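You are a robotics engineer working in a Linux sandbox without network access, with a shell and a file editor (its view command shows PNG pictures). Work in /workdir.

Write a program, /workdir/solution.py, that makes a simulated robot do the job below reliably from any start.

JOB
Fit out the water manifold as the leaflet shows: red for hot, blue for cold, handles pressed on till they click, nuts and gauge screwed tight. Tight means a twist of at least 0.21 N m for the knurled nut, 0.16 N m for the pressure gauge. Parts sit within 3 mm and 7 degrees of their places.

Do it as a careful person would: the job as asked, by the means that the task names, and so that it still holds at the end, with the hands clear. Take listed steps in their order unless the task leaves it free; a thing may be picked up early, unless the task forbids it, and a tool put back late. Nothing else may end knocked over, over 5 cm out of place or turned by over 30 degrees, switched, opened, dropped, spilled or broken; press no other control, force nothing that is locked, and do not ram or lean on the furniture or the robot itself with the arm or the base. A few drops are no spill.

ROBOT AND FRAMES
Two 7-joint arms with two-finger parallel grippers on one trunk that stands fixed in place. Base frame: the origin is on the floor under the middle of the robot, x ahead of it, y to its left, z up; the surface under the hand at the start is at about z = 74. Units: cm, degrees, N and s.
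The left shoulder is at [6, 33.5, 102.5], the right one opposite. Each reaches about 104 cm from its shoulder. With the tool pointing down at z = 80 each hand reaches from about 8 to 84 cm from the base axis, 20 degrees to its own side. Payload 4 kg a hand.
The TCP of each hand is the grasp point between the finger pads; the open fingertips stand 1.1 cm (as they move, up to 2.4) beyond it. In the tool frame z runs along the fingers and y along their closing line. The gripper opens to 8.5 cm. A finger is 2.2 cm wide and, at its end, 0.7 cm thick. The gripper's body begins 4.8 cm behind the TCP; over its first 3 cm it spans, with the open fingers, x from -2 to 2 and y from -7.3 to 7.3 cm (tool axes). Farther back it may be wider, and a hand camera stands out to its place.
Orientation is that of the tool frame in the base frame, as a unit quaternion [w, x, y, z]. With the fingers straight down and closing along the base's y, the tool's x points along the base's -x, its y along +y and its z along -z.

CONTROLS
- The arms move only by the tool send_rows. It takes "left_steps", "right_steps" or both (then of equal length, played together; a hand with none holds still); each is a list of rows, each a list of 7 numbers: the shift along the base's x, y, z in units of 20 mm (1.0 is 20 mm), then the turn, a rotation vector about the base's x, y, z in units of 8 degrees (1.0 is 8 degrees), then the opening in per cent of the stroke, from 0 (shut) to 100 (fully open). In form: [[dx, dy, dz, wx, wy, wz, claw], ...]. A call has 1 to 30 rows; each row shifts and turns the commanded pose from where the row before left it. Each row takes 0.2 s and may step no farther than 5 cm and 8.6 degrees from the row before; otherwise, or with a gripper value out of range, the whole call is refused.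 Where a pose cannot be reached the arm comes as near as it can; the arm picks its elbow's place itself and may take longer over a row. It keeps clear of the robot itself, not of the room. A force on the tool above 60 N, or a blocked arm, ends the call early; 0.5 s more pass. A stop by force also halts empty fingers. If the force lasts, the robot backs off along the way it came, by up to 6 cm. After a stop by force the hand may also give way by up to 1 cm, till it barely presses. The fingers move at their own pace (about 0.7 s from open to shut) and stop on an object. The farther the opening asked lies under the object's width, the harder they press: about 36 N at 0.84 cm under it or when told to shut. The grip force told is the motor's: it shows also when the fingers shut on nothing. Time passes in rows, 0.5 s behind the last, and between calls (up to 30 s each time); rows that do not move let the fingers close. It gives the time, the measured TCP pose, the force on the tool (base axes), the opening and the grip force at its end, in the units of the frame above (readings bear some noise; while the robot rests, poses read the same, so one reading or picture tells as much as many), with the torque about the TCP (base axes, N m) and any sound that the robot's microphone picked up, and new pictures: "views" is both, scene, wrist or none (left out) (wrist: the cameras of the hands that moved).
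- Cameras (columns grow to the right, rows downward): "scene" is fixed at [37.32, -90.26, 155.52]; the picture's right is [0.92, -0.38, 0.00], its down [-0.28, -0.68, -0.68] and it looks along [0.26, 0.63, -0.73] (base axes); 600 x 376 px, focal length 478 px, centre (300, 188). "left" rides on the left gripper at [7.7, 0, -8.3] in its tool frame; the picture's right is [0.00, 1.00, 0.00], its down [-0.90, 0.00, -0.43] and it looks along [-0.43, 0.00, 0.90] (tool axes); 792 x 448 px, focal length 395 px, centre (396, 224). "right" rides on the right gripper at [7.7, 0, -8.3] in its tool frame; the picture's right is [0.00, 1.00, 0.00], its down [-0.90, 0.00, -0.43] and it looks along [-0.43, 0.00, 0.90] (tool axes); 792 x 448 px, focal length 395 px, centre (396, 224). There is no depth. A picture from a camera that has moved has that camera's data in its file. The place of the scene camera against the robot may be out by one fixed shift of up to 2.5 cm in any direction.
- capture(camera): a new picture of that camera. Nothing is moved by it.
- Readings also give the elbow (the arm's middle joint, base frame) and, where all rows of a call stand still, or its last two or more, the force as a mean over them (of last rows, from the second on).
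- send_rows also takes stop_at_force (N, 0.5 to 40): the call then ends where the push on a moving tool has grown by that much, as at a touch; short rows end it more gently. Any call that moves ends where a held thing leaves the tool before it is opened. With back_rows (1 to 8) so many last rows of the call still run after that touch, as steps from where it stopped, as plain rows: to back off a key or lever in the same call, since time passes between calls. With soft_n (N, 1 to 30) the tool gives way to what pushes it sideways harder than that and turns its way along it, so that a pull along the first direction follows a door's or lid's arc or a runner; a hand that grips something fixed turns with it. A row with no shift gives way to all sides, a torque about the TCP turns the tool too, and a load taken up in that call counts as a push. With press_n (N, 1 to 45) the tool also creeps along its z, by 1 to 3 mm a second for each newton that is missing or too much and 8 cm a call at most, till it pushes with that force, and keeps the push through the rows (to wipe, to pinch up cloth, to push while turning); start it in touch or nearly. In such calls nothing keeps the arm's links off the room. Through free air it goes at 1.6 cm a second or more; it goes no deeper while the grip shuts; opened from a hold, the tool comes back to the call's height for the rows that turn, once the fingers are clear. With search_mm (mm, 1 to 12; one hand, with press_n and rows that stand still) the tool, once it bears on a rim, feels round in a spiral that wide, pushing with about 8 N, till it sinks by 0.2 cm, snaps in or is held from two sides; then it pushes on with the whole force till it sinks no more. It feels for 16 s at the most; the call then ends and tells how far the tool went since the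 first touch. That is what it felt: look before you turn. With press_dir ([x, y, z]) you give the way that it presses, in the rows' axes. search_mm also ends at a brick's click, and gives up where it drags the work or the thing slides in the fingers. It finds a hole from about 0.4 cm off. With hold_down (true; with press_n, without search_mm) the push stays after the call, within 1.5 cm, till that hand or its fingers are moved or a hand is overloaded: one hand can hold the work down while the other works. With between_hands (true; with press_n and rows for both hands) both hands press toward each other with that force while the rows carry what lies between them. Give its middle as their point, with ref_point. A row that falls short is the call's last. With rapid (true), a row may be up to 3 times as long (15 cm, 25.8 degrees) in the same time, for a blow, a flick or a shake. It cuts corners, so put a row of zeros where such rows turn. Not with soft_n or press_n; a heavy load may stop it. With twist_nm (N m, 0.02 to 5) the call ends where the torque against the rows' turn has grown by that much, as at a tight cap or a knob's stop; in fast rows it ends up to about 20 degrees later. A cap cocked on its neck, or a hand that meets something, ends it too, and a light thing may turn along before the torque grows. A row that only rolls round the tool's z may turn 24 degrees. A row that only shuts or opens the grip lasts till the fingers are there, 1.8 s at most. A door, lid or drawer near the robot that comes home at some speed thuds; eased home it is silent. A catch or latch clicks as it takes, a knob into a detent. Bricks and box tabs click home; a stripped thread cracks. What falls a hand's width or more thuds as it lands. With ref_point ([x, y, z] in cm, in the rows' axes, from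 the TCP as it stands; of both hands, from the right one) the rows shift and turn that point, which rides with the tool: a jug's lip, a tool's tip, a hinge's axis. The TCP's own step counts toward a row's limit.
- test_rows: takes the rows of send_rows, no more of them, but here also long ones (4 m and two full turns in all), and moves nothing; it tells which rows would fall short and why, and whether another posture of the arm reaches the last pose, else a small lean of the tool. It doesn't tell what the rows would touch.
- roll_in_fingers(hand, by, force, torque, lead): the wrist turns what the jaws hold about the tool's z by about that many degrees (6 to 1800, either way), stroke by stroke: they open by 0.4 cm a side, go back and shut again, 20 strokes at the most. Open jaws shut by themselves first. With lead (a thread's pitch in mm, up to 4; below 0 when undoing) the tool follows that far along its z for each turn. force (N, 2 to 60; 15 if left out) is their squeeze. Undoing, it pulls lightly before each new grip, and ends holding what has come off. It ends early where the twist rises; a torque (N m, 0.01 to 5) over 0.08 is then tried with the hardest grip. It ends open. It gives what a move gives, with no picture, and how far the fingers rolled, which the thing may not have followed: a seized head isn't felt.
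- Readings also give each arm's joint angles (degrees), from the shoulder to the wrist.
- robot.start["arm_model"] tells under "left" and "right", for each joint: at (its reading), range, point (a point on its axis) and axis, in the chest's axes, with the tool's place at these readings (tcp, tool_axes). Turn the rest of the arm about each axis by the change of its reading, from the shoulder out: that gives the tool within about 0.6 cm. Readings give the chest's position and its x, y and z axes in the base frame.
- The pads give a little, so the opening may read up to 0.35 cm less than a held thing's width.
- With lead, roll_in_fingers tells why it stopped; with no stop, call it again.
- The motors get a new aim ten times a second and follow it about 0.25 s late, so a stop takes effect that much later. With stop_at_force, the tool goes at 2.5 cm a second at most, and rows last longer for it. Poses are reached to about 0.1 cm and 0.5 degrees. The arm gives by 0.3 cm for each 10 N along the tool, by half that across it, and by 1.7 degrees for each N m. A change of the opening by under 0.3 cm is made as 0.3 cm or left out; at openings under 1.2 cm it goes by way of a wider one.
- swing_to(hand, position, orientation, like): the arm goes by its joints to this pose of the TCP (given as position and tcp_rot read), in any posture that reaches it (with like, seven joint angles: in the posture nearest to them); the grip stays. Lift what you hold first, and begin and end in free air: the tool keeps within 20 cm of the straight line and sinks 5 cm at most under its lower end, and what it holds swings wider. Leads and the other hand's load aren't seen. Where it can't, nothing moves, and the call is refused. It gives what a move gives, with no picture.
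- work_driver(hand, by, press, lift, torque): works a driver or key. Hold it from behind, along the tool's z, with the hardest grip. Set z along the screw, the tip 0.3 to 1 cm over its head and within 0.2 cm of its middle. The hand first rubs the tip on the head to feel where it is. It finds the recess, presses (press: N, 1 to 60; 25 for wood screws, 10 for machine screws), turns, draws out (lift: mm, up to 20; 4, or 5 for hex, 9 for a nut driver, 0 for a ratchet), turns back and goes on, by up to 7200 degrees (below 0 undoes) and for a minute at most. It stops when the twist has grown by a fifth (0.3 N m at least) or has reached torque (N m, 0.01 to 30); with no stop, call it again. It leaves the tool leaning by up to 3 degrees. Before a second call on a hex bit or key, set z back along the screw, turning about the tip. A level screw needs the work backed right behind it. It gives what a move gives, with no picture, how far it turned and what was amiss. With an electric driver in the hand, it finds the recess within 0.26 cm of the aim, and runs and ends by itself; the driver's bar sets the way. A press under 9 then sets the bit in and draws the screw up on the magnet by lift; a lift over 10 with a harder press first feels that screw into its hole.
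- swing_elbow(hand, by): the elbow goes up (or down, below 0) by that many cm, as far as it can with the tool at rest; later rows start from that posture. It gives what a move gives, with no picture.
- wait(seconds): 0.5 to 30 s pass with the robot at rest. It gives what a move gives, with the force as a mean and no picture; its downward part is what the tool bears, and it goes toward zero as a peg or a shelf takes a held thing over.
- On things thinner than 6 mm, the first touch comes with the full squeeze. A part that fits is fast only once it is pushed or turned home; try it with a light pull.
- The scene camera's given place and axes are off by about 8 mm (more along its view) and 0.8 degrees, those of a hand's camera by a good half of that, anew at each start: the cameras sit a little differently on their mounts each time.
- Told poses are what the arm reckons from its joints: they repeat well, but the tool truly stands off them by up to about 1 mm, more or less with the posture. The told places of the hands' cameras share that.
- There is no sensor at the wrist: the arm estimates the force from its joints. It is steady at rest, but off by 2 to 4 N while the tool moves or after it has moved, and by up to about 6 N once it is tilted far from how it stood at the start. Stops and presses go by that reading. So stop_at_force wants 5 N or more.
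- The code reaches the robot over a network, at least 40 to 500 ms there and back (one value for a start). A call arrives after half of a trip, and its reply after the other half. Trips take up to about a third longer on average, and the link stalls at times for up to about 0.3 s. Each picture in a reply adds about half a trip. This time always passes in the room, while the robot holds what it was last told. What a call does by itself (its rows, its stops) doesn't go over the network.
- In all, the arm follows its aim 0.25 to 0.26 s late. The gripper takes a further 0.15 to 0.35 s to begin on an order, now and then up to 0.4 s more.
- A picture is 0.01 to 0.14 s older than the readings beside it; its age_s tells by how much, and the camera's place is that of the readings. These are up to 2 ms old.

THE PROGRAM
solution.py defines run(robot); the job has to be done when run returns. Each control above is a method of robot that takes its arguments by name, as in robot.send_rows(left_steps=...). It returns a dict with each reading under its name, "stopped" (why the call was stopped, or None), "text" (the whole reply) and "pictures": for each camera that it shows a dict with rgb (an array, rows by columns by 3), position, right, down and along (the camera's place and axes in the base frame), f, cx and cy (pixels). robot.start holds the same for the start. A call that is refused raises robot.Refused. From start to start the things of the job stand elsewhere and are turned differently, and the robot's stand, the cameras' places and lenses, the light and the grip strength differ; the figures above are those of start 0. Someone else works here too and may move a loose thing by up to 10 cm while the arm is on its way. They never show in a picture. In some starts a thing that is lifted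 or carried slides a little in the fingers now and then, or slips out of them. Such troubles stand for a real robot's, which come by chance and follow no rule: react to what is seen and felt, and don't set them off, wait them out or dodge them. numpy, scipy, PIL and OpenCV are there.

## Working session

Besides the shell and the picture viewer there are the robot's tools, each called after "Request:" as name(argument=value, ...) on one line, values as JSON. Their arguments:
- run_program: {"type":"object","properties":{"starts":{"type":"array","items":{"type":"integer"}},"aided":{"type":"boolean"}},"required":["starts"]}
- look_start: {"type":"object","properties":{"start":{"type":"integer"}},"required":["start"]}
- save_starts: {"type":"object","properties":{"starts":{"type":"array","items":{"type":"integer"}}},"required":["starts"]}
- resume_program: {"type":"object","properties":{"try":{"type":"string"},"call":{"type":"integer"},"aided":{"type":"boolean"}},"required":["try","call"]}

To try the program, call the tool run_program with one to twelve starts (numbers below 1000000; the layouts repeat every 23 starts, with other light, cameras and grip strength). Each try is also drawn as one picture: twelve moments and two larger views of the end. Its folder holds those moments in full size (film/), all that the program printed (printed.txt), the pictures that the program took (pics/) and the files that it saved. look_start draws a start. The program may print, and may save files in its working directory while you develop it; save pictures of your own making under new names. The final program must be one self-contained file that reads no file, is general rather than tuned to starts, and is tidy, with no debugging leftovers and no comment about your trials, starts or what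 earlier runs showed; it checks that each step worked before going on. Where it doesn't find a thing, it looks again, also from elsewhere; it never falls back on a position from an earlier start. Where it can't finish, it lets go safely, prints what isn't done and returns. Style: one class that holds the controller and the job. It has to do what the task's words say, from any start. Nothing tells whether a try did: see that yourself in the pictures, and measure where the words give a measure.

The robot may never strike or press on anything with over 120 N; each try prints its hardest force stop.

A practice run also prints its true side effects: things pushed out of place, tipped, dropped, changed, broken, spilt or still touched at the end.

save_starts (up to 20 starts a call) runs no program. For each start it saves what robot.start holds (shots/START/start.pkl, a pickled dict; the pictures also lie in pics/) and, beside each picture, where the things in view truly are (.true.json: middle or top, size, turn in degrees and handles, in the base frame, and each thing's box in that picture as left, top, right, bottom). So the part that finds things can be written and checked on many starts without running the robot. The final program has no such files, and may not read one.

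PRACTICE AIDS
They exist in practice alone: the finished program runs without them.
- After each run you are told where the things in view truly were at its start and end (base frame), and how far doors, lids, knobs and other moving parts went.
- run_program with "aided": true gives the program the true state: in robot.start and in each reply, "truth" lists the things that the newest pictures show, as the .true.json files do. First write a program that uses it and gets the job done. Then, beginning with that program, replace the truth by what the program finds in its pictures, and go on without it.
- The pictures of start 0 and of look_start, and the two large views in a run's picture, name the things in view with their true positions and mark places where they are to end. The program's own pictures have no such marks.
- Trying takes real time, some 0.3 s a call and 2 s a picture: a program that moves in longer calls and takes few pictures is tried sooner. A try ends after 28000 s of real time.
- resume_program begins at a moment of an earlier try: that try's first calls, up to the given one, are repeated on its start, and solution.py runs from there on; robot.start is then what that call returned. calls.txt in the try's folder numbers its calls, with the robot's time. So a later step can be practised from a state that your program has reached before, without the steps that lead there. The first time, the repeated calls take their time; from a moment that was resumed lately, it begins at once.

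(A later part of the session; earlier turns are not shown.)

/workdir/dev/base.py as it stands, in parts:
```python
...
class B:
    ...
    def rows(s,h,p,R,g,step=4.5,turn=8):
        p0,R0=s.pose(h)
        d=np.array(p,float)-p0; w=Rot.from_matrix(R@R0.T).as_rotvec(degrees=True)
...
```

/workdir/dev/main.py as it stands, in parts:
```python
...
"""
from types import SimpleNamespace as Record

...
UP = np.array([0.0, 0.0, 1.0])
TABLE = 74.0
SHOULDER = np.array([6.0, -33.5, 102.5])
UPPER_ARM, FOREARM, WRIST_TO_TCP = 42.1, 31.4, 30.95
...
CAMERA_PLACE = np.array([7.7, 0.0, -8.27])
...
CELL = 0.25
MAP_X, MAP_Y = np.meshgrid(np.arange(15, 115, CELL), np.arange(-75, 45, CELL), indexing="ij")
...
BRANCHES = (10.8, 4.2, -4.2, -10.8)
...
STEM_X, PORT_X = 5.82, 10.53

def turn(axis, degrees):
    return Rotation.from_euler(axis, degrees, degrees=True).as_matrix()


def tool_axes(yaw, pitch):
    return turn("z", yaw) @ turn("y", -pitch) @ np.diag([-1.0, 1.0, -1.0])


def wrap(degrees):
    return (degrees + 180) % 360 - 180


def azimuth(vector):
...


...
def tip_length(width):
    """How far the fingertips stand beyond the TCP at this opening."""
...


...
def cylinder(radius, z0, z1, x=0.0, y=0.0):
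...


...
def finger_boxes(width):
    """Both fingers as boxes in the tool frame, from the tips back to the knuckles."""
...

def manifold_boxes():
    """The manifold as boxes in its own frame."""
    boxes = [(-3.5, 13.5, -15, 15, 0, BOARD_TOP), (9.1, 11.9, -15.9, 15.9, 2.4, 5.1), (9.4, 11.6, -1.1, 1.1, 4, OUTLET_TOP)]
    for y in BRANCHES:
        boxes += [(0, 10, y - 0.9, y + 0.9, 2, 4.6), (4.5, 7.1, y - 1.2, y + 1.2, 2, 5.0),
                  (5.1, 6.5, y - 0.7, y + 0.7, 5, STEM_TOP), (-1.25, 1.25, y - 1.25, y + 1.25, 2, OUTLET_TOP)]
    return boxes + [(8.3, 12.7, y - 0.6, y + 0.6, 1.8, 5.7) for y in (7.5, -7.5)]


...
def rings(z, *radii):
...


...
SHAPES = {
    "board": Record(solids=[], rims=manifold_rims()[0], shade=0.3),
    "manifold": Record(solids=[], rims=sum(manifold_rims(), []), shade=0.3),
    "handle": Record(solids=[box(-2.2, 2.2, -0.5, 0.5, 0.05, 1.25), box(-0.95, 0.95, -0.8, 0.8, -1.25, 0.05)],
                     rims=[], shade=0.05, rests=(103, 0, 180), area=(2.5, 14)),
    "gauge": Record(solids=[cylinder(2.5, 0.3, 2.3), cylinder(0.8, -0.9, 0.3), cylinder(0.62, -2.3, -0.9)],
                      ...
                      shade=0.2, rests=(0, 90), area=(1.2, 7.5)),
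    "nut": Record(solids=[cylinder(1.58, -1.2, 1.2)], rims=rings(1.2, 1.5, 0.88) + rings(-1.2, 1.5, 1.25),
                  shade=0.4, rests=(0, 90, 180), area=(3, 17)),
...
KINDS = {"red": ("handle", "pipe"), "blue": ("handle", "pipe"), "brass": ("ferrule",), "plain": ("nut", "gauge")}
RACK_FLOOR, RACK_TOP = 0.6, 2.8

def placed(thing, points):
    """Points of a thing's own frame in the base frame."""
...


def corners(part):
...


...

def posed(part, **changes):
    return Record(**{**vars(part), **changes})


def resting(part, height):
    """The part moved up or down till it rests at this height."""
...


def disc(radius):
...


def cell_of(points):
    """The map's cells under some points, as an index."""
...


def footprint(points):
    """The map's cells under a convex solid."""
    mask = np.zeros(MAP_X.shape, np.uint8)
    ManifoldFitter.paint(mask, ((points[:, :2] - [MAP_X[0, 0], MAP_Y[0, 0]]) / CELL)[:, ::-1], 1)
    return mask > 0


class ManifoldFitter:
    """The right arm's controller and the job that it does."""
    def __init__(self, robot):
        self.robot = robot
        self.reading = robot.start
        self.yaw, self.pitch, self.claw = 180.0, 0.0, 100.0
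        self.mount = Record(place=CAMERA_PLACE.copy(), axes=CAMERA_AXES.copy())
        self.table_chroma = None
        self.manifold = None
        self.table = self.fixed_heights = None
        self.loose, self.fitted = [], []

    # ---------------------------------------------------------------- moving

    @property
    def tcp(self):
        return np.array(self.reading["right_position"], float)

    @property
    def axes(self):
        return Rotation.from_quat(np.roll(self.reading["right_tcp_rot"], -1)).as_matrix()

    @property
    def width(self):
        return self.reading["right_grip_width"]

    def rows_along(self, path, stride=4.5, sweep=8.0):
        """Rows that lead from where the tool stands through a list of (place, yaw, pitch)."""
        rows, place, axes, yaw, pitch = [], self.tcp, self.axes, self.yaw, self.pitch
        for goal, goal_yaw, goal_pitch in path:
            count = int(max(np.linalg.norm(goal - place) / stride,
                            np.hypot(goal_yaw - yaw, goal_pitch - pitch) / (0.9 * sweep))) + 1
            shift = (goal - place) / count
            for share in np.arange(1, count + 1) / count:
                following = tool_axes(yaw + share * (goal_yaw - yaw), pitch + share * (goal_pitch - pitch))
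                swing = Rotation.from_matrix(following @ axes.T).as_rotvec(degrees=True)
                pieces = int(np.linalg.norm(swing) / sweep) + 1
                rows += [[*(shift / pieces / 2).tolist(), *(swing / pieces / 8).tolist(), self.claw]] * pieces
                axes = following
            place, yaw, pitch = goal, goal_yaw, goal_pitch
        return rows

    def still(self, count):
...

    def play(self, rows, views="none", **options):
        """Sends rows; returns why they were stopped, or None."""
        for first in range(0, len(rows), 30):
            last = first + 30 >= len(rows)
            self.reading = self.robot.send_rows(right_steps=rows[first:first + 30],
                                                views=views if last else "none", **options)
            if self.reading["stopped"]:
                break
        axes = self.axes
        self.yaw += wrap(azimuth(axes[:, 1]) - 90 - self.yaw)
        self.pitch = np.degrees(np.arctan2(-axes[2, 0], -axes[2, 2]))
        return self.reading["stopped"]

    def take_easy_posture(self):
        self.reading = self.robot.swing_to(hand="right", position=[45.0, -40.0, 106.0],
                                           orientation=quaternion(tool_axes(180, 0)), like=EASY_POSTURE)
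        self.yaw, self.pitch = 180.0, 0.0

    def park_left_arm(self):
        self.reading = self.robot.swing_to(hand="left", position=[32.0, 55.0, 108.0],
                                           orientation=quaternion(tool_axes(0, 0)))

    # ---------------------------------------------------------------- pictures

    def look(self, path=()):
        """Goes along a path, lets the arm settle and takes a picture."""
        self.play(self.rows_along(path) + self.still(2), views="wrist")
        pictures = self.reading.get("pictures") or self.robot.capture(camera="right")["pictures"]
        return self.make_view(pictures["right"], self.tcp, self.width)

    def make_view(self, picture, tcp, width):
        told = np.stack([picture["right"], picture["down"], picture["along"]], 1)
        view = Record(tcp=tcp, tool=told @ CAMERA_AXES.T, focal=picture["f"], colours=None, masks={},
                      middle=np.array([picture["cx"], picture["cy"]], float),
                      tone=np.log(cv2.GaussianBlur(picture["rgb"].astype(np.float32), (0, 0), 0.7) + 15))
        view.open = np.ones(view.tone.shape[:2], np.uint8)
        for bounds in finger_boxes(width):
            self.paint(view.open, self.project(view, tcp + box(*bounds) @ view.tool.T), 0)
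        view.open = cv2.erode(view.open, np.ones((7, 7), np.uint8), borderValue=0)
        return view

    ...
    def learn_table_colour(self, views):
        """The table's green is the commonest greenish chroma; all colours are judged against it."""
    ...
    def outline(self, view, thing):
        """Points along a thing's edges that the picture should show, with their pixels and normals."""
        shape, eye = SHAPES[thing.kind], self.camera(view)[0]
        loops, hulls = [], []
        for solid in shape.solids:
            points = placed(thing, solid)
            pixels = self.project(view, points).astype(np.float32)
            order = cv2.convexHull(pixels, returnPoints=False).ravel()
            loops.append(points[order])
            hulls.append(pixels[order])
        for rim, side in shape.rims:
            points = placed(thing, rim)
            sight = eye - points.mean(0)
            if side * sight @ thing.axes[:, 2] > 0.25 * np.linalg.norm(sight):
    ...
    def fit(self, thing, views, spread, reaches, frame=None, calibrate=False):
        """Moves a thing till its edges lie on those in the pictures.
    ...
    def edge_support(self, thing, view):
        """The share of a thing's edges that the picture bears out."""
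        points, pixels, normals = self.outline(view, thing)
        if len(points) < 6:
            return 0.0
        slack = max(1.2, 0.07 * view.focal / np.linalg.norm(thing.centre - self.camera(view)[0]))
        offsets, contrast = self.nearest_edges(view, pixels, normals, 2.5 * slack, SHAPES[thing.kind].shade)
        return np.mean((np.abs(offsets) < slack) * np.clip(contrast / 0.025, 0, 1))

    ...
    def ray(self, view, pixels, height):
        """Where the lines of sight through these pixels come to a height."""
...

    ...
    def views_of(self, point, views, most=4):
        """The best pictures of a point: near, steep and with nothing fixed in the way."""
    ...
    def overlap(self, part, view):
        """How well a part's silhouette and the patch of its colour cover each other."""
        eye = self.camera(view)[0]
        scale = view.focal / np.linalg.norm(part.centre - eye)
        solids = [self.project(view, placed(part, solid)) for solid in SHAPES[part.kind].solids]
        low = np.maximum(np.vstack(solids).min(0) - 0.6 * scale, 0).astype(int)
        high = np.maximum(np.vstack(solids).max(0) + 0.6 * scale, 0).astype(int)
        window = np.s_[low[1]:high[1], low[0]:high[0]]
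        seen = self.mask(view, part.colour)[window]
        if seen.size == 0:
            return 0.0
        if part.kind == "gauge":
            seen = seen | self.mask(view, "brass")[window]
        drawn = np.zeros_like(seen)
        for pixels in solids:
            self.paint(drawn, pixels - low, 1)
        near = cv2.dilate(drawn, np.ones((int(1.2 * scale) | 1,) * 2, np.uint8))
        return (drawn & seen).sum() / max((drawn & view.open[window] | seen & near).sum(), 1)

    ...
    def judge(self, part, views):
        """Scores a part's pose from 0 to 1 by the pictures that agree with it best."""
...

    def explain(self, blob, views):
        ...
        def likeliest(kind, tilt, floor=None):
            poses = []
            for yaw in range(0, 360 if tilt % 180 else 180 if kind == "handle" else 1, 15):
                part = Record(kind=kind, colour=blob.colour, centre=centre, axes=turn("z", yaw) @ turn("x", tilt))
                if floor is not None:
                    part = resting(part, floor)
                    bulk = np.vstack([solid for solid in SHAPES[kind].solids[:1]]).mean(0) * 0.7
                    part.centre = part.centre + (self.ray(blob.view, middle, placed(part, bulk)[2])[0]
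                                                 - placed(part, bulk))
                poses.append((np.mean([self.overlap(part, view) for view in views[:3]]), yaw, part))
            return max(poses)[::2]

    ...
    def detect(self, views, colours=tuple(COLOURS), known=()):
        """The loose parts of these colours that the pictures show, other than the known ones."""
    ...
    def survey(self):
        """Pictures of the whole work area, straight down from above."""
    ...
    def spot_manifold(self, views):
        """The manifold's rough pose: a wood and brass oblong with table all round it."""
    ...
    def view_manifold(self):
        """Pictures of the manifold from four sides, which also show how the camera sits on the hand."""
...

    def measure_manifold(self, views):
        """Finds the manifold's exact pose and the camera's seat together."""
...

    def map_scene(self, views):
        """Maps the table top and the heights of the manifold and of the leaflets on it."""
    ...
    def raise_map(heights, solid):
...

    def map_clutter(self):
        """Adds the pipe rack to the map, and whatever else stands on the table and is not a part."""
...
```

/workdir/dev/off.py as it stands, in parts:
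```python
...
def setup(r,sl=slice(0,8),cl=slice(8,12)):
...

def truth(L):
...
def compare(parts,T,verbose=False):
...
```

View /workdir/tmp/v.png

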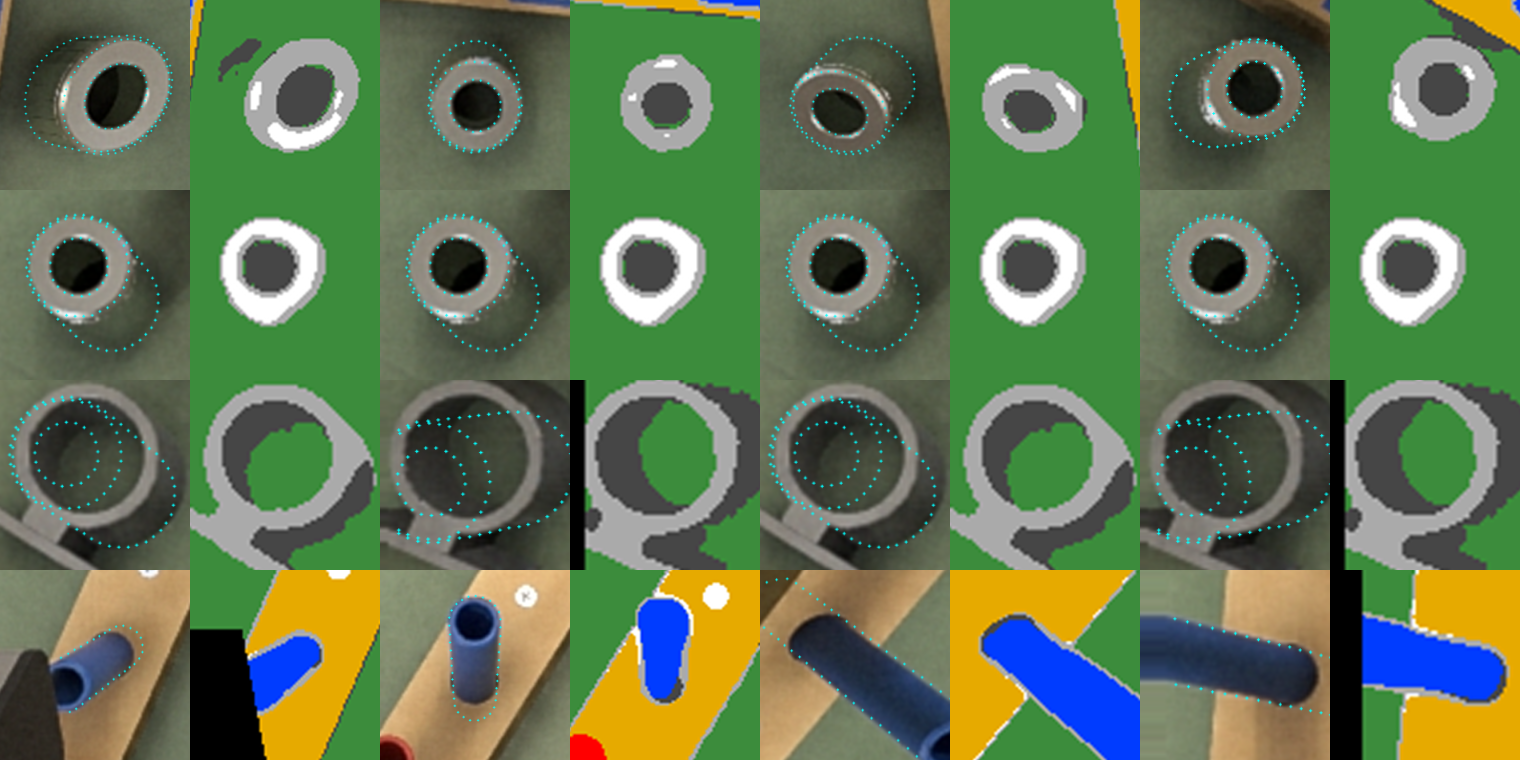

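```bash
cd /workdir; python3 - <<'E'
s=open('dev/main.py').read()
def rep(a,b,n=1):
    global s
    assert s.count(a)>=1,a
    s=s.replace(a,b)
rep('''def turn(axis, degrees):
    return Rotation.from_euler(axis, degrees, degrees=True).as_matrix()
''','''def turn(axis, degrees):
    """The rotation matrix about the axis "x", "y" or "z"."""
    cos, sin = np.cos(np.radians(degrees)), np.sin(np.radians(degrees))
    return np.array({"x": [[1, 0, 0], [0, cos, -sin], [0, sin, cos]], "y": [[cos, 0, sin], [0, 1, 0], [-sin, 0, cos]],
                     "z": [[cos, -sin, 0], [sin, cos, 0], [0, 0, 1]]}[axis])
''')
rep('''def posed(part, **changes):''','''def visible_solids(part):
    """A part's solids as far as they show: an upright nut mirrors the table, a pipe stands in a hole."""
    if part.kind == "nut" and abs(part.axes[2, 2]) > 0.9:
        return [cylinder(1.48, 1.1, 1.2) * np.sign(part.axes[2, 2])]
    if part.kind == "pipe" and abs(part.axes[2, 2]) > 0.9:
        return [cylinder(0.8, -1.3, 3.5) * np.sign(part.axes[2, 2])]
    return SHAPES[part.kind].solids


def posed(part, **changes):''')
rep("for solid in shape.solids:\n            points","for solid in visible_solids(thing):\n            points")
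rep("placed(part, solid)) for solid in SHAPES[part.kind].solids]\n        low","placed(part, solid)) for solid in visible_solids(part)]\n        low")
rep("rims=rings(1.2, 1.5, 0.88) + rings(-1.2, 1.5, 1.25)","rims=rings(1.2, 0.86) + rings(-1.2, 1.25)")
rep('''                    bulk = np.vstack([solid for solid in SHAPES[kind].solids[:1]]).mean(0) * 0.7
                    part.centre = part.centre + (self.ray(blob.view, middle, placed(part, bulk)[2])[0]
                                                 - placed(part, bulk))
''','''                    bulk = placed(part, visible_solids(part)[0].mean(0) * (0.3 if kind == "handle" else 1))
                    part.centre = part.centre + self.ray(blob.view, middle, bulk[2])[0] - bulk
''')
rep("np.clip(contrast / 0.025, 0, 1))","np.clip(contrast / 0.025 - 0.6, 0, 1))")
rep("RACK_FLOOR, RACK_TOP = 0.6, 2.8",'''RACK_FLOOR, RACK_TOP = 0.6, 3.0

# How each part is handled. "grip": the height on it that the pads take, "depth": how far the tips
# reach past that, "slant": the most that the tool may lean from its axis when it is fitted, "seat":
# its middle's height once put on, "entry": how far above that it first meets its mate, "screw": how
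# far it then goes down its thread, "twist": the torque to tighten it with (N m).
PARTS = {
    "handle": Record(grip=0.65, depth=0.5, slant=0, seat=7.3, entry=0.82, screw=0, twist=0),
    "gauge": Record(grip=1.3, depth=1.0, slant=45, seat=8.2, entry=0.55, screw=0.5, twist=0.32),
    "pipe": Record(grip=2.2, depth=1.2, slant=50, seat=8.2, entry=1.75, screw=0, twist=0),
    "ferrule": Record(grip=0.15, depth=0.5, slant=50, seat=7.0, entry=5.2, screw=0, twist=0),
    "nut": Record(grip=0.5, depth=0.7, slant=50, seat=7.2, entry=5.7, screw=0.5, twist=0.42),
}
THREAD_PITCH = 1.6
SURE = 0.55''')
rep('''def manifold_boxes():''','''def surface_points(boxes, spacing):
    points = []
    for bounds in boxes:
        ticks = [np.linspace(a, b, int(abs(b - a) / spacing) + 2) for a, b in zip(bounds[::2], bounds[1::2])]
        grid = np.stack(np.meshgrid(*ticks, indexing="ij"), 3)
        shell = np.ones(grid.shape[:3], bool)
        shell[1:-1, 1:-1, 1:-1] = False
        points.append(grid[shell])
    return np.vstack(points)


@lru_cache(maxsize=None)
def hand_points(*widths):
    """Points on the hand at these openings, in the tool frame: those of the pads, and all the rest."""
    fingers = [finger_boxes(width) for width in widths]
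    pads = [bounds for boxes in fingers for bounds in boxes if bounds[1] < 1.2]
    links = [bounds for bounds in fingers[-1] if bounds[1] > 1.2]
    body = [(-3.8, 3.8, -3.8, 3.8, -18, -9.5), (-5.5, -3, -2, 2, -12.6, -8.5), (3, 10, -3, 3, -12, -8.6),
            (3.5, 8, -4.5, 4.5, -18, -13.5)]
    return surface_points(pads, 0.45), np.vstack([surface_points(links, 1.0), surface_points(body, 1.5),
                                                  surface_points([(-4.8, 4.8, -4.8, 4.8, -37, -18)], 3.0)])


def posture(place, yaw, pitch, longest=72.6):
    """With the elbow up: the yaw as the wrist has to count it, and how strained the arm is (inf: no way)."""
    axes = tool_axes(yaw, pitch)
    span = place - WRIST_TO_TCP * axes[:, 2] - SHOULDER
    length, bearing = np.linalg.norm(span), azimuth(span)
    if not 27 < length < longest or abs(bearing) > 80:
        return yaw, np.inf
    droop = np.arccos((length ** 2 + FOREARM ** 2 - UPPER_ARM ** 2) / (2 * length * FOREARM))
    forearm = turn("z", bearing) @ turn("y", np.degrees(droop - np.arcsin(span[2] / length)))[:, 0]
    x, y, z = forearm @ axes
    bend, roll = np.degrees(np.arccos(np.clip(z, -1, 1))), np.degrees(np.arctan2(-y, x))
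    strain = max(0, length - 69) / 3 + max(0, bend - 95) / 15 + max(0, 30 - bend) / 10 + (roll / 120) ** 4
    yaw = 180 + bearing + roll + wrap(yaw - 180 - bearing - roll)
    return yaw, strain if 14 < bend < 114 and abs(roll) < 150 else np.inf


def manifold_boxes():''')
rep("from types import","from functools import lru_cache\nfrom types import")
rep('''    def rows_along(self, path, stride=4.5, sweep=8.0):''','''    @property
    def pose(self):
        return self.tcp, self.yaw, self.pitch

    def rows_along(self, path, stride=4.5, sweep=8.0):''')
a=s.index("    def play(self"); b=s.index("    def take_easy_posture")
s=s[:a]+'''    def play(self, rows, views="none", **options):
        """Sends rows; returns why they were stopped, or None."""
        for first in range(0, len(rows), 30):
            chunk = rows[first:first + 30]
            self.note(self.robot.send_rows(right_steps=chunk, views=views if first + 30 >= len(rows) else "none",
                                           **options), 8 * sum(row[5] for row in chunk))
            if any("out of reach" in key for key in self.reading):
                return "out of reach"
            if self.reading["stopped"]:
                return self.reading["stopped"]
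        return None

    def note(self, reading, turned=0.0):
        """Takes in a reply. The yaw is counted on through whole turns, as the wrist has to."""
        self.reading = reading
        axes = self.axes
        self.yaw += turned / 2 + wrap(azimuth(axes[:, 1]) - 90 - self.yaw - turned / 2)
        self.pitch = np.degrees(np.arctan2(-axes[2, 0], -axes[2, 2]))

    def move(self, path, stride=4.5, **options):
        """A move through free air; raises if it doesn't get through."""
        stopped = self.play(self.rows_along(path, stride), **options)
        if stopped:
            raise RuntimeError(stopped)

    def settle_at(self, pose, tolerance=0.05):
        """Comes to rest exactly at a pose nearby."""
        for _ in range(3):
            stopped = self.play(self.rows_along([pose], 2.5) + self.still(2))
            if stopped:
                raise RuntimeError(stopped)
            if np.linalg.norm(self.tcp - pose[0]) < tolerance:
                break

    def lower(self, pose, force, stride=0.3):
        """Goes down to a pose; returns whether it touched something on the way."""
        stopped = self.play(self.rows_along([pose], stride), stop_at_force=force)
        if stopped and ("left the tool" in stopped or "out of reach" in stopped):
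            raise RuntimeError(stopped)
        return bool(stopped)

    def press(self, force, rows=4, **options):
        """Pushes straight down, then eases off; returns what was heard."""
        stopped = self.play(self.still(rows), press_n=force, press_dir=[0, 0, -1], **options)
        heard = str(self.reading.get("heard", ""))
        if stopped and "left the tool" in stopped:
            raise RuntimeError(stopped)
        self.play(self.still(4), press_n=4, press_dir=[0, 0, -1])
        return heard

    def set_opening(self, width):
        self.claw = float(np.clip(width / 0.0852, 0, 100))
        self.play(self.still(1))

    def route(self, goal, width=None):
        """A path from here to just over a goal that keeps the hand and its load over everything."""
        points = np.vstack(hand_points(round(self.width, 1), round(self.width if width is None else width, 1)))
        if self.held:
            points = np.vstack([points[::2], corners(self.held)])
        heights = cv2.dilate(self.heights(), disc(1.0))
        start = self.pose
        middle = (start[0] + goal[0]) / 2 - SHOULDER
        middle[:2] *= np.clip(np.linalg.norm(middle[:2]), 42, 52) / np.linalg.norm(middle[:2])
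        middle += SHOULDER
        best = (np.inf, None)
        for detour, vias in enumerate(([], [(goal[0], *start[1:])], [(start[0], *goal[1:])],
                                       [(middle, *start[1:]), (middle, *goal[1:])],
                                       [(middle, start[1], 0.0), (middle, goal[1], 0.0)])):
            stations = np.array([np.r_[place, yaw, pitch] for place, yaw, pitch in (start, *vias, goal)])
            steps = np.diff(stations, axis=0)
            ends = np.r_[0, np.cumsum(np.hypot(np.linalg.norm(steps[:, :2], axis=1),
                                               np.linalg.norm(steps[:, 3:], axis=1) / 3) + 0.01)]
            along = np.union1d(np.arange(0, ends[-1], 1.0), ends)
            poses = np.stack([np.interp(along, ends, column) for column in stations.T], 1)
            for pose in poses:
                spread = points @ tool_axes(*pose[3:]).T
                pose[2] = (heights[cell_of(pose[:3] + spread)] - spread[:, 2]).max() + 1.2
            poses[0, 2], poses[-1, 2] = max(poses[0, 2], start[0][2]), max(poses[-1, 2], goal[0][2])
            kept = upper_hull(along, poses[:, 2])
            poses[:, 2] = np.interp(along, along[kept], poses[kept, 2])
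            strains = [posture(pose[:3], *pose[3:], longest=73.4)[1] for pose in poses[::2]]
            cost = 100 * np.isinf(strains).sum() + detour + poses[:, 2].max() / 4
            if cost < best[0]:
                kept = np.union1d(kept, np.searchsorted(along, ends))
                best = (cost, [(pose[:3], *pose[3:]) for pose in poses[kept]])
            if best[0] < detour + 1 + (TABLE + 16) / 4:
                break
        return best[1]

    def travel(self, goal, width=None, **options):
        """Rises, then goes to just over a goal, with the fingers opening to a width on the way."""
        path = self.route(goal, width)
        if path[0][0][2] > self.tcp[2] + 0.3:
            self.move(path[:1], stride=2.5)
        if width is not None:
            self.claw = float(np.clip(width / 0.0852, 0, 100))
        stopped = self.play(self.rows_along(path[1:]) + self.still(2), **options)
        if stopped:
            raise RuntimeError(stopped)

'''+s[b:]
rep('''def footprint(points):''','''def upper_hull(x, y):
    """The indices of the points that a string stretched over them touches."""
    kept = []
    for index in range(len(x)):
        while len(kept) > 1 and ((y[index] - y[kept[-2]]) * (x[kept[-1]] - x[kept[-2]])
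                                 >= (y[kept[-1]] - y[kept[-2]]) * (x[index] - x[kept[-2]]) - 1e-6):
            kept.pop()
        kept.append(index)
    return np.array(kept)


def footprint(points):''')
rep("self.loose, self.fitted = [], []","self.loose, self.fitted = [], []\n        self.held = None")
a=s.index("    def look(self"); b=s.index("    def make_view")
s=s[:a]+'''    def look(self, path=()):
        """Goes along a path, lets the arm settle and takes a picture."""
        self.play(self.rows_along(path) + self.still(2), views="wrist")
        return self.view()

    def view(self):
        """The hand camera's picture of the newest reply, or a fresh one."""
        pictures = self.reading.get("pictures") or self.robot.capture(camera="right")["pictures"]
        return self.make_view(pictures["right"], self.tcp, self.width)

'''+s[b:]
open('dev/main.py','w').write(s)
E
cat >> dev/main.py <<'E'

    def heights(self, without=()):
        """The height map with all parts on it but some."""
        heights = self.fixed_heights.copy()
        for part in self.loose + self.fitted:
            if all(part is not other for other in without):
                for solid in SHAPES[part.kind].solids:
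                    self.raise_map(heights, placed(part, solid))
        return heights

    def study_scene(self):
        self.park_left_arm()
        self.take_easy_posture()
        views = self.survey()
        self.learn_table_colour(views)
        self.manifold = self.spot_manifold(views)
        views += self.view_manifold()
        if self.measure_manifold(views) < 0.3:
            raise RuntimeError("the manifold was not found")
        self.map_scene(views)
        self.loose = self.detect(views)
        self.map_clutter()

    def refit(self, part, views):
        """A copy of a loose part, corrected and scored by new pictures."""
        spread = (0.4, 0.4, 1e-3, 1e-3, 1e-3, 8) if part.level else (0.15, 0.15, 0.1, 3, 3, 3)
        return self.judge(self.fit(posed(part), views, spread, (0.5, 0.3, 0.2, 0.12, 0.08, 0.08)), views)

    def refresh(self, views):
        """Brings the list of loose parts up to date with new pictures."""
        kept = []
        for part in self.loose:
            seen = self.views_of(part.centre, views)
            kept.append(self.refit(part, seen) if seen else part)
        kept = [part for part in kept if part.score > SURE]
        self.loose = kept + self.detect(views, known=kept)

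    def look_around(self, point):
        """Looks at a place from three sides."""
        views, bearing = [], azimuth(point - SHOULDER)
        self.set_opening(8.5)
        for side in (-60, 0, 60):
            yaw = 180 + bearing + side
            eye = np.r_[point[:2], TABLE + 30] + turn("z", bearing + 1.5 * side) @ [-3 if side == 0 else 8, 0, 0]
            for _ in range(12):
                place = eye - tool_axes(yaw, -20) @ CAMERA_PLACE
                if posture(place, yaw, -20)[1] < 1.5:
                    break
                eye = eye + 0.12 * (np.array([55, -30, eye[2]]) - eye)
            self.travel((place, yaw, -20.0), views="wrist")
            views.append(self.view())
        self.refresh(views)

    def look_everywhere(self):
        self.set_opening(8.5)
        self.travel((np.array([45.0, -40.0, 100.0]), 180.0, 0.0))
        self.refresh(self.survey() + self.view_manifold())

    # ---------------------------------------------------------------- planning

    def room(self, without=()):
        """Height maps with the things on them widened: for the pads with much and little room, for the rest."""
        heights = self.heights(without)
        return [cv2.dilate(heights, disc(radius)) for radius in (0.5, 0.25, 0.75)]

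    @staticmethod
    def clear(room, tight, pose, widths):
        """Whether the hand is free at a pose, with its fingers anywhere between two openings."""
        axes = tool_axes(*pose[1:])
        for points, heights, margin in zip(hand_points(*np.round(widths, 1)), (room[tight], room[2]), (0.08, 0.4)):
            points = pose[0] + points @ axes.T
            if (points[:, 2] - heights[cell_of(points)]).min() < margin:
                return False
        return True

    @staticmethod
    def grip_on(part, yaw, pitch):
        """Where the tool has to be to take a part with this yaw and pitch, and how wide the part is there."""
        axes, kind = tool_axes(yaw, pitch), PARTS[part.kind]
        crosswise = abs(part.axes[:, 2] @ axes[:, 1]) < 0.2
        solid = placed(part, SHAPES[part.kind].solids[0]) if crosswise else corners(part)
        spans = (solid - part.centre) @ axes[:, 1]
        point = placed(part, UP * kind.grip) if crosswise else part.centre + axes[:, 1] * (spans.max() + spans.min()) / 2
        sin, cos = abs(np.sin(np.radians(pitch))), np.cos(np.radians(pitch))
        depth = kind.depth if pitch == 0 and lean(part) < 10 else max(kind.depth, 0.9)
        share = min(1.0, (point[2] - corners(part)[:, 2].min() - 0.15) / (depth * cos + 1.1 * sin))
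        width = np.ptp(spans)
        inside = np.array([np.sign(pitch) * 1.1 * (1 - share), 0, tip_length(width) - share * depth])
        return point - axes @ inside, width, crosswise

    def holds(self, part, room):
        """The ways in which the hand can take a part where it is, easiest first."""
        upright = lean(part) < 6 or lean(part) > 174
        if part.kind == "handle":
            yaws = azimuth(part.axes[:, 0]) + np.arange(0, 360, 90)
        else:
            yaws = np.arange(0, 360, 15) if upright else azimuth(part.axes[:, 2]) + np.arange(0, 360, 90)
        either_way = part.kind in ("pipe", "ferrule")
        flipped = posed(part, axes=part.axes @ turn("x", 180))
        found = []
        for way in [part] if not either_way else [max(part, flipped, key=lambda p: p.axes[2, 2])] if upright else [part, flipped]:
            for yaw in yaws:
                for pitch in (0, -8, -16, -24, -32, -39, -45, -52, -58, 8, 16, 24, 32, 39, 45):
                    place, width, crosswise = self.grip_on(way, yaw, pitch)
                    yaw, strain = posture(place, yaw, pitch)
                    if width > 7.4 or strain + posture(place + 5 * UP, yaw, pitch, 73.2)[1] == np.inf:
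                        continue
                    for tight, play in enumerate((1.6, 0.9)):
                        if self.clear(room, tight, (place, yaw, pitch), (width, width + play)):
                            ahead = turn("z", yaw)[:, 0] @ way.axes[:, 2]
                            found.append(Record(
                                part=way, pose=(place, yaw, pitch), width=width, opening=width + play,
                                lean=np.degrees(np.arctan2(ahead, way.axes[2, 2])) if crosswise else None,
                                cost=strain + 1.5 * tight + abs(pitch) / 16 + abs(yaw - self.yaw) / 300))
                            break
        return sorted(found, key=lambda hold: hold.cost)

    @staticmethod
    def carried(hold, yaw, pitch, centre):
        """The tool pose that brings a held part's middle to a point, and the part as it is there."""
        swing = tool_axes(yaw, pitch) @ tool_axes(*hold.pose[1:]).T
        return ((centre + swing @ (hold.pose[0] - hold.part.centre), yaw, pitch),
                posed(hold.part, centre=centre, axes=swing @ hold.part.axes))

    def way_onto(self, site, hold, room):
        """The best tool pose for fitting a part straight from a hold, with its cost, or None."""
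        if hold.lean is None:
            return None
        pitch = hold.pose[2] + hold.lean
        if abs(pitch) > PARTS[site.kind].slant + 1 or site.kind == "handle" and hold.width > 2:
            return None
        options = []
        for yaw in azimuth(self.manifold.axes[:, 0]) + np.arange(0, 360, 180 if site.kind == "handle" else 15):
            (place, _, _), _ = self.carried(hold, yaw, pitch, site.centre)
            yaw, strain = posture(place, yaw, pitch)
            strain += posture(place + UP * (PARTS[site.kind].entry + 2.5), yaw, pitch, 73.0)[1]
            liked = 120 if PARTS[site.kind].screw and pitch == 0 else 180
            for tight in (0, 1):
                if strain < np.inf and self.clear(room, tight, (place, yaw, pitch), (hold.width, hold.width + 0.9)):
                    options.append((strain / 2 + 1.5 * tight + abs(yaw - liked) / 120, yaw, place))
                    break
        cost, yaw, place = min(options, key=lambda option: option[0], default=(None,) * 3)
        return None if cost is None else (cost, (place, yaw, pitch))

    def free_spots(self, room, start, end):
        """Bare places on the table within easy reach, handiest between two points first."""
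        bare = (self.table & (room[1] < TABLE + 0.1)).astype(np.uint8)
        radius = cv2.distanceTransform(bare, cv2.DIST_L2, 5)[::10, ::10] * CELL
        spots = np.stack([MAP_X, MAP_Y, np.full(MAP_X.shape, TABLE)], 2)[::10, ::10]
        reach = np.linalg.norm((spots - SHOULDER)[..., :2], axis=2)
        good = (radius > 3.5) & (reach > 30) & (reach < 64)
        spots, radius = spots[good], radius[good]
        cost = (np.linalg.norm(spots - start, axis=1) + np.linalg.norm(spots - end, axis=1)) / 4 - np.minimum(radius, 8)
        return spots[np.argsort(cost)[:120]]

    def way_down(self, hold, swing, spots, room, useful):
        """A tool pose that sets a part down on a bare place after pitching it by an angle, or None."""
        pitch = hold.pose[2] + swing
        if not -60 < pitch < 51:
            return None
        for spot in spots:
            options = []
            for yaw in np.arange(0, 360, 20):
                part = resting(self.carried(hold, yaw, pitch, spot)[1], TABLE)
                (place, _, _), part = self.carried(hold, yaw, pitch, part.centre)
                yaw, strain = posture(place, yaw, pitch)
                if strain < 1.5:
                    options.append((strain + abs(yaw - hold.pose[1]) / 200, (place, yaw, pitch), part))
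            for cost, pose, part in sorted(options, key=lambda option: option[0]):
                if self.clear(room, 0, pose, (hold.width, hold.width + 1.2)) and useful(part):
                    return cost, pose
        return None

    def plan(self, part, site):
        """The next move for a part: fit it, else stand it up, else lay it where it can be stood up."""
        room = self.room([part])
        holds = self.holds(part, room)
        mates = [other for other in self.fitted if np.linalg.norm((other.centre - site.centre)[:2]) < 1.5]
        site_room = self.room([part, *mates])
        spots = self.free_spots(room, part.centre, site.centre)

        def rights(hold):
            return hold.lean is not None and -60 < hold.pose[2] + hold.lean < 51

        def fits(then):
            return any(self.way_onto(site, hold, site_room) for hold in self.holds(then, room)[:12])

        def can_be_righted(then):
            return any(rights(hold) and hold.pose[2] <= 0 for hold in self.holds(then, room))

        def lay(hold):
            side = SHAPES[part.kind].rests[0] or 90
            return [hold.lean - side * sign for sign in (1, -1)] if lean(part) > 115 and hold.lean is not None else [0]

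        stages = [
            ("fit", lambda hold: self.way_onto(site, hold, site_room)),
            ("stand", lambda hold: rights(hold) and part.kind != "pipe"
             and self.way_down(hold, hold.lean, spots, room, fits)),
            ("lay", lambda hold: next(filter(None, (self.way_down(hold, wrap(swing), spots[:30], room, can_be_righted)
                                                    for swing in lay(hold))), None))]
        for rank, (stage, way) in enumerate(stages):
            options = list(islice(filter(lambda option: option[1], ((hold, way(hold)) for hold in holds[:80])), 4))
            if options:
                hold, (cost, pose) = min(options, key=lambda option: option[0].cost + option[1][0])
                return Record(stage=stage, part=part, hold=hold, pose=pose, cost=20 * rank + hold.cost + cost)
        return None

    # ---------------------------------------------------------------- handling

    def in_hand(self):
        """The held part in the base frame."""
        return posed(self.held, centre=self.tcp + self.axes @ self.held.centre, axes=self.axes @ self.held.axes)

    def pose_for(self, centre, yaw, pitch):
        """The tool pose that brings the held part's middle to a point."""
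        return centre - tool_axes(yaw, pitch) @ self.held.centre, yaw, pitch

    def forget(self, part):
        self.loose = [other for other in self.loose if other is not part]

    def pick(self, plan):
        """Takes a part, after a last look at it. Returns whether it is in the hand."""
        hold = plan.hold
        self.travel(hold.pose, hold.opening, views="wrist")
        part = self.refit(hold.part, [self.view()])
        if part.score < SURE - 0.1 or np.linalg.norm(part.centre - hold.part.centre) > 0.6:
            self.forget(plan.part)
            return False
        _, yaw, pitch = hold.pose
        if part.kind == "handle" or 6 < lean(part) < 174:
            yaw += azimuth((part.axes @ hold.part.axes.T)[:, 0])
        place, width, _ = self.grip_on(part, yaw, pitch)
        self.move([(np.r_[place[:2], self.tcp[2]], yaw, pitch)])
        self.forget(plan.part)
        if self.lower((place + 0.3 * UP, yaw, pitch), 10, stride=0.5):
            return False
        self.settle_at((place, yaw, pitch))
        place, axes = self.tcp, self.axes
        self.set_opening(0)
        if abs(self.width - width + 0.05) > 0.4:
            self.set_opening(hold.opening)
            return False
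        centre = (part.centre - place) @ axes
        centre[1] -= (self.grip_on(part, yaw, pitch)[0] - place) @ axes[:, 1]
        self.held = posed(part, centre=centre, axes=axes.T @ part.axes, width=self.width)
        return True

    def release(self, play):
        part = self.in_hand()
        self.held = None
        self.set_opening(part.width + play)
        return part

    def set_down(self, pose):
        """Sets the held part down on the table."""
        self.travel(pose)
        place, yaw, pitch = pose
        place = place + UP * (TABLE - corners(posed(self.held, centre=place + tool_axes(yaw, pitch) @ self.held.centre,
                                                    axes=tool_axes(yaw, pitch) @ self.held.axes))[:, 2].min())
        if not self.lower((place + 0.5 * UP, yaw, pitch), 8, stride=0.5):
            self.lower((place - 0.15 * UP, yaw, pitch), 6, stride=0.12)
        part = self.release(1.2)
        self.loose.append(posed(resting(part, TABLE), level=True))

    def put_on(self, site, pose):
        """Brings the held part onto its place and pushes it home; returns whether it went there."""
        kind = PARTS[site.kind]
        self.travel(pose, views="wrist")
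        self.check_hold(self.view())
        seat, yaw, pitch = self.pose_for(site.centre, *pose[1:])
        self.settle_at((seat + UP * (kind.entry + 0.35), yaw, pitch))
        self.lower((seat - 0.1 * UP, yaw, pitch), 7, stride=0.25)
        if site.kind == "handle":
            for options in ({}, {"search_mm": 4}):
                if "snap" in self.press(35, 6, **options) or self.tcp[2] < seat[2] + 0.15:
                    return True
            return False
        if self.tcp[2] > seat[2] + min(0.35, kind.entry - 0.3):
            self.press(10, search_mm=5)
            if self.tcp[2] > seat[2] + 0.3:
                self.lower((np.r_[self.tcp[:2], seat[2] - 0.1], yaw, pitch), 9)
        return self.tcp[2] < seat[2] + 0.3

    def check_hold(self, view):
        pass

    def screw(self, site):
        """Screws a nut or the gauge tight; returns whether it is."""
        kind, bearing = PARTS[site.kind], azimuth(site.centre - SHOULDER)
        for yaw, pitch in [(120.0, 0.0)] + [(180 + bearing, -lean) for lean in (0.5, 1.0, 1.5, 2.0, 3.0)]:
            place, width, _ = self.grip_on(site, yaw, 0)
            place = site.centre + tool_axes(yaw, pitch)[:, 2] * (site.centre - place)[2]
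            if posture(place, yaw, pitch, 73.3)[1] < np.inf:
                break
        self.move([(self.tcp, self.yaw, self.pitch), (place, self.yaw, pitch)], stride=1.0)
        self.settle_at((place, yaw, pitch))
        for _ in range(3):
            self.note(self.robot.roll_in_fingers(hand="right", by=1500, force=20, torque=kind.twist, lead=THREAD_PITCH))
            self.claw = self.width / 0.0852
            if "torque" in (self.reading["stopped"] or ""):
                return place[2] - self.tcp[2] > 0.4 * kind.screw
        return False

    # ---------------------------------------------------------------- the job

    def sites(self):
        """What goes where, in the leaflet's order."""
        def site(kind, colour, x, y):
            return Record(kind=kind, colour=colour, axes=self.manifold.axes,
                          centre=placed(self.manifold, np.array([x, y, PARTS[kind].seat])))

        sides = [("red" if y > 0 else "blue", y) for y in BRANCHES]
        return ([site("handle", colour, STEM_X, y) for colour, y in sides] + [site("gauge", "plain", PORT_X, 0)]
                + [site("pipe", colour, 0, y) for colour, y in sides]
                + [site("ferrule", "brass", 0, y) for y in BRANCHES] + [site("nut", "plain", 0, y) for y in BRANCHES])

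    def next_plan(self, site):
        """The easiest move with any part that belongs on a site."""
        parts = [part for part in self.loose if (part.kind, part.colour) == (site.kind, site.colour)]
        wanted = sum((other.kind, other.colour) == (site.kind, site.colour) for other in self.open_sites)
        plans = [self.plan(part, site) for part in sorted(parts, key=lambda part: -part.score)[:wanted]]
        return min(filter(None, plans), key=lambda plan: plan.cost, default=None)

    def install(self, site):
        """Fits one part, whatever it takes; returns whether it is fitted."""
        lost_at, searches = None, 0
        for _ in range(10):
            try:
                if lost_at is not None:
                    point, lost_at = lost_at, None
                    self.look_around(point)
                plan = self.next_plan(site)
                if plan is None:
                    searches += 1
                    if searches > 2:
                        return False
                    self.look_everywhere()
                elif not self.pick(plan):
                    lost_at = plan.part.centre
                elif plan.stage != "fit":
                    self.set_down(plan.pose)
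                elif self.put_on(site, plan.pose):
                    self.release(0.9)
                    if not PARTS[site.kind].screw or self.screw(site):
                        self.fitted.append(posed(site, centre=site.centre - UP * PARTS[site.kind].screw))
                        return True
                    return False
                else:
                    self.release(0.9)
                    return False
            except RuntimeError as trouble:
                print(f"{site.kind}: {trouble}")
                lost_at = self.tcp
                self.held = None
        return False

    def run(self):
        self.study_scene()
        self.open_sites = self.sites()
        for site in list(self.open_sites):
            if self.install(site):
                self.open_sites = [other for other in self.open_sites if other is not site]
        self.travel((np.array([45.0, -40.0, 100.0]), 180.0, 0.0), 8.5)
        for site in self.open_sites:
            print(f"Not done: the {site.colour} {site.kind} at {site.centre.round(1)}")


def run(robot):
    ManifoldFitter(robot).run()
E
sed -i 's/^from functools import lru_cache/from functools import lru_cache\nfrom itertools import islice/' dev/main.py
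cat > tmp/t6.py <<'E'
exec(open('dev/off.py').read())
for r in ('010_start1','010_start8','010_start14'):
    f,L,V=setup(r,slice(1,9),slice(9,13)); V=V[1:];L=L[1:]; t=time.time(); f.map_scene(V); f.loose=f.detect(V); f.map_clutter(); print(len(f.loose),time.time()-t)
    compare(f.loose,truth(L))
    f.open_sites=f.sites()
    if r=='010_start1': continue
    for site in list(f.open_sites):
        for k in range(4):
            t=time.time(); p=f.next_plan(site)
            if p is None: print(site.kind,'NO PLAN'); break
            print(site.kind,p.stage,p.part.centre.round(),np.round(p.hold.pose[1:]),'->',p.pose[0].round(),np.round(p.pose[1:]),round(p.cost,1),round(time.time()-t,1))
            f.forget(p.part); f.yaw=p.pose[1]
            if p.stage=='fit': f.fitted.append(site); break
            sw=tool_axes(*p.pose[1:])@tool_axes(*p.hold.pose[1:]).T
            f.loose.append(posed(p.hold.part,centre=p.pose[0]+sw@(p.hold.part.centre-p.hold.pose[0]),axes=sw@p.hold.part.axes))
        f.open_sites=[o for o in f.open_sites if o is not site]
for p in L[:1]+L[8:]:
    print(np.round(posture(p['tcp'],azimuth(p['R'][:,1])-90,0),1))
E
python3 tmp/t6.py
```

```text
010_start1 [ 57.25 -23.  ] [ 57.55 -23.46] 0.06 0.81 [ 0.13  0.22 -0.13] [0.05 0.36 0.26]
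20 3.840480327606201
    gauge plain [77.5   4.95 76.3 ] 0 score 0.74 True err NONE
    nut plain [57.38 17.   75.58] 90 score 0.5 True err NONE
    nut plain [57.   25.65 75.58] 90 score 0.53 True err NONE
    gauge plain [82.55 26.7  76.5 ] 90 score 0.6 True err NONE
010_start8 [ 68.   -28.25] [ 67.45 -28.48] -0.11 0.61 [-0.62  0.21  0.26] [ 0.01 -0.13  0.07]
18 4.566470146179199
    nut plain [66.99 21.04 75.58] 90 score 0.52 True err NONE
    gauge plain [90.71 -0.34 76.5 ] 90 score 0.7 True err NONE
    ferrule brass [ 81.84 -46.33  74.5 ] 0 score 0.61 True err [ 0.04 -0.03  0.  ]
handle stand [ 66. -48.  75.] [13. 45.] -> [ 65. -49.  76.] [-100.  -58.] 26.9 10.4
handle fit [ 65. -48.  75.] [170.   0.] -> [ 73. -18.  84.] [180.   0.] 1.4 10.2
handle lay [ 42. -51.  75.] [197.   0.] -> [ 52. -40.  76.] [180.   0.] 40.5 9.8
handle stand [ 52. -40.  75.] [90. 45.] -> [ 65. -49.  76.] [-100.  -58.] 25.5 0.5
handle fit [ 65. -48.  75.] [170.   0.] -> [ 73. -24.  84.] [180.   0.] 1.0 0.0
handle stand [ 56. -27.  75.] [286.  45.] -> [ 65. -49.  76.] [-100.  -58.] 26.5 0.2
handle fit [ 65. -48.  75.] [170.   0.] -> [ 73. -33.  84.] [180.  -0.] 0.9 0.0
handle NO PLAN
gauge NO PLAN
pipe fit [61. -1. 78.] [180.   0.] -> [ 67. -18.  86.] [180.  -0.] 0.0 0.2
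pipe fit [70. -1. 78.] [180.  -8.] -> [ 67. -24.  86.] [180.  -8.] 0.5 0.1
pipe fit [66. -1. 78.] [180.   0.] -> [ 67. -33.  86.] [180.  -0.] 0.0 0.1
pipe fit [75. -1. 78.] [195. -16.] -> [ 67. -39.  86.] [180. -16.] 1.1 0.1
ferrule fit [ 55. -49.  75.] [180.   0.] -> [ 67. -18.  83.] [180.   0.] 0.0 0.3
ferrule fit [ 68. -61.  75.] [180.   0.] -> [ 67. -24.  83.] [180.  -0.] 0.0 0.2
ferrule fit [ 74. -52.  75.] [180.  -8.] -> [ 68. -33.  83.] [180.  -8.] 0.5 0.1
ferrule fit [ 82. -46.  75.] [150. -16.] -> [ 67. -39.  83.] [180. -16.] 1.2 0.1
nut fit [67. -8. 75.] [180.   0.] -> [ 67. -18.  83.] [225.  -0.] 0.4 0.4
nut fit [53.  2. 75.] [225.   0.] -> [ 67. -24.  83.] [225.  -0.] 0.4 0.3
nut fit [ 58. -11.  75.] [225.   0.] -> [ 67. -33.  83.] [225.  -0.] 0.4 0.2
nut fit [ 57. -17.  75.] [225.   0.] -> [ 67. -39.  83.] [135.   0.] 0.4 0.1
010_start14 [ 57.25 -23.25] [ 57.61 -23.53] 0.05 0.79 [ 0.37 -0.07 -0.66] [0.05 0.12 0.11]
22 3.672166585922241
    handle red [ 73.08 -47.72  74.79] 103 score 0.76 True err [ 0.18 -0.12 -0.01]
    gauge plain [ 75.79 -11.33  76.5 ] 90 score 0.72 True err NONE
    nut plain [57.15 17.16 75.58] 90 score 0.5 True err NONE
    nut plain [57.07 25.62 75.58] 90 score 0.54 True err NONE
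    nut plain [64.06 17.12 75.2 ] 0 score 0.5 True err NONE
    gauge plain [82.83 27.01 76.5 ] 90 score 0.57 True err NONE
    gauge plain [52.32 31.85 76.3 ] 0 score 0.55 True err NONE
handle stand [ 52. -45.  75.] [34. 45.] -> [ 65. -49.  76.] [-100.  -58.] 25.4 13.7
handle fit [ 65. -48.  75.] [170.   0.] -> [ 63. -13.  84.] [180.   0.] 0.9 10.8
handle lay [ 73. -48.  75.] [149.   0.] -> [ 67. -48.  76.] [220.   0.] 40.5 13.9
handle stand [ 68. -48.  75.] [40. 45.] -> [ 65. -49.  76.] [-100.  -58.] 25.6 0.0
handle fit [ 65. -48.  75.] [170.   0.] -> [ 63. -19.  84.] [180.  -0.] 0.9 0.0
handle stand [ 38. -46.  75.] [154.  45.] -> [ 65. -49.  76.] [-100.  -58.] 25.6 0.1
handle fit [ 65. -48.  75.] [170.   0.] -> [ 63. -28.  84.] [180.   0.] 0.9 0.0
handle NO PLAN
gauge lay [ 76. -11.  77.] [182.  -8.] -> [ 46. -13.  78.] [140.  -8.] 41.4 0.2
gauge stand [ 45. -12.  76.] [-40. -39.] -> [ 45. -13.  78.] [80. 51.] 26.1 0.1
gauge fit [ 45. -12.  76.] [150.   0.] -> [ 68. -24.  85.] [180.   0.] 0.3 0.1
pipe fit [61.  4. 78.] [180.   0.] -> [ 58. -13.  86.] [180.   0.] 0.0 0.2
pipe fit [51.  4. 78.] [180.   0.] -> [ 58. -19.  86.] [180.  -0.] 0.0 0.1
pipe fit [56.  4. 78.] [180.   0.] -> [ 58. -28.  86.] [180.   0.] 0.0 0.2
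pipe fit [66.  4. 78.] [180.  -8.] -> [ 57. -34.  86.] [180.  -8.] 0.5 0.1
ferrule fit [ 51. -50.  75.] [180.   0.] -> [ 58. -13.  83.] [180.   0.] 0.0 0.4
ferrule fit [ 54. -55.  75.] [180.   0.] -> [ 58. -19.  83.] [180.   0.] 0.0 0.3
ferrule fit [ 47. -21.  75.] [165.   0.] -> [ 58. -28.  83.] [180.   0.] 0.1 0.2
ferrule fit [ 59. -41.  75.] [90.  8.] -> [ 57. -34.  83.] [180.   8.] 0.9 0.1
nut fit [54. -3. 75.] [180.   0.] -> [ 58. -13.  83.] [225.  -0.] 0.4 0.4
nut fit [46. -3. 75.] [225.   0.] -> [ 58. -19.  83.] [225.  -0.] 0.4 0.3
nut fit [44.  5. 75.] [180.   0.] -> [ 58. -28.  83.] [225.   0.] 0.6 0.2
nut fit [ 51. -29.  75.] [195.  -8.] -> [ 57. -34.  83.] [210.  -8.] 1.9 0.1
[160.2   0. ]
[269.8   0.2]
[180.5   0. ]
[449.9   0.5]
[379.7   inf]
```

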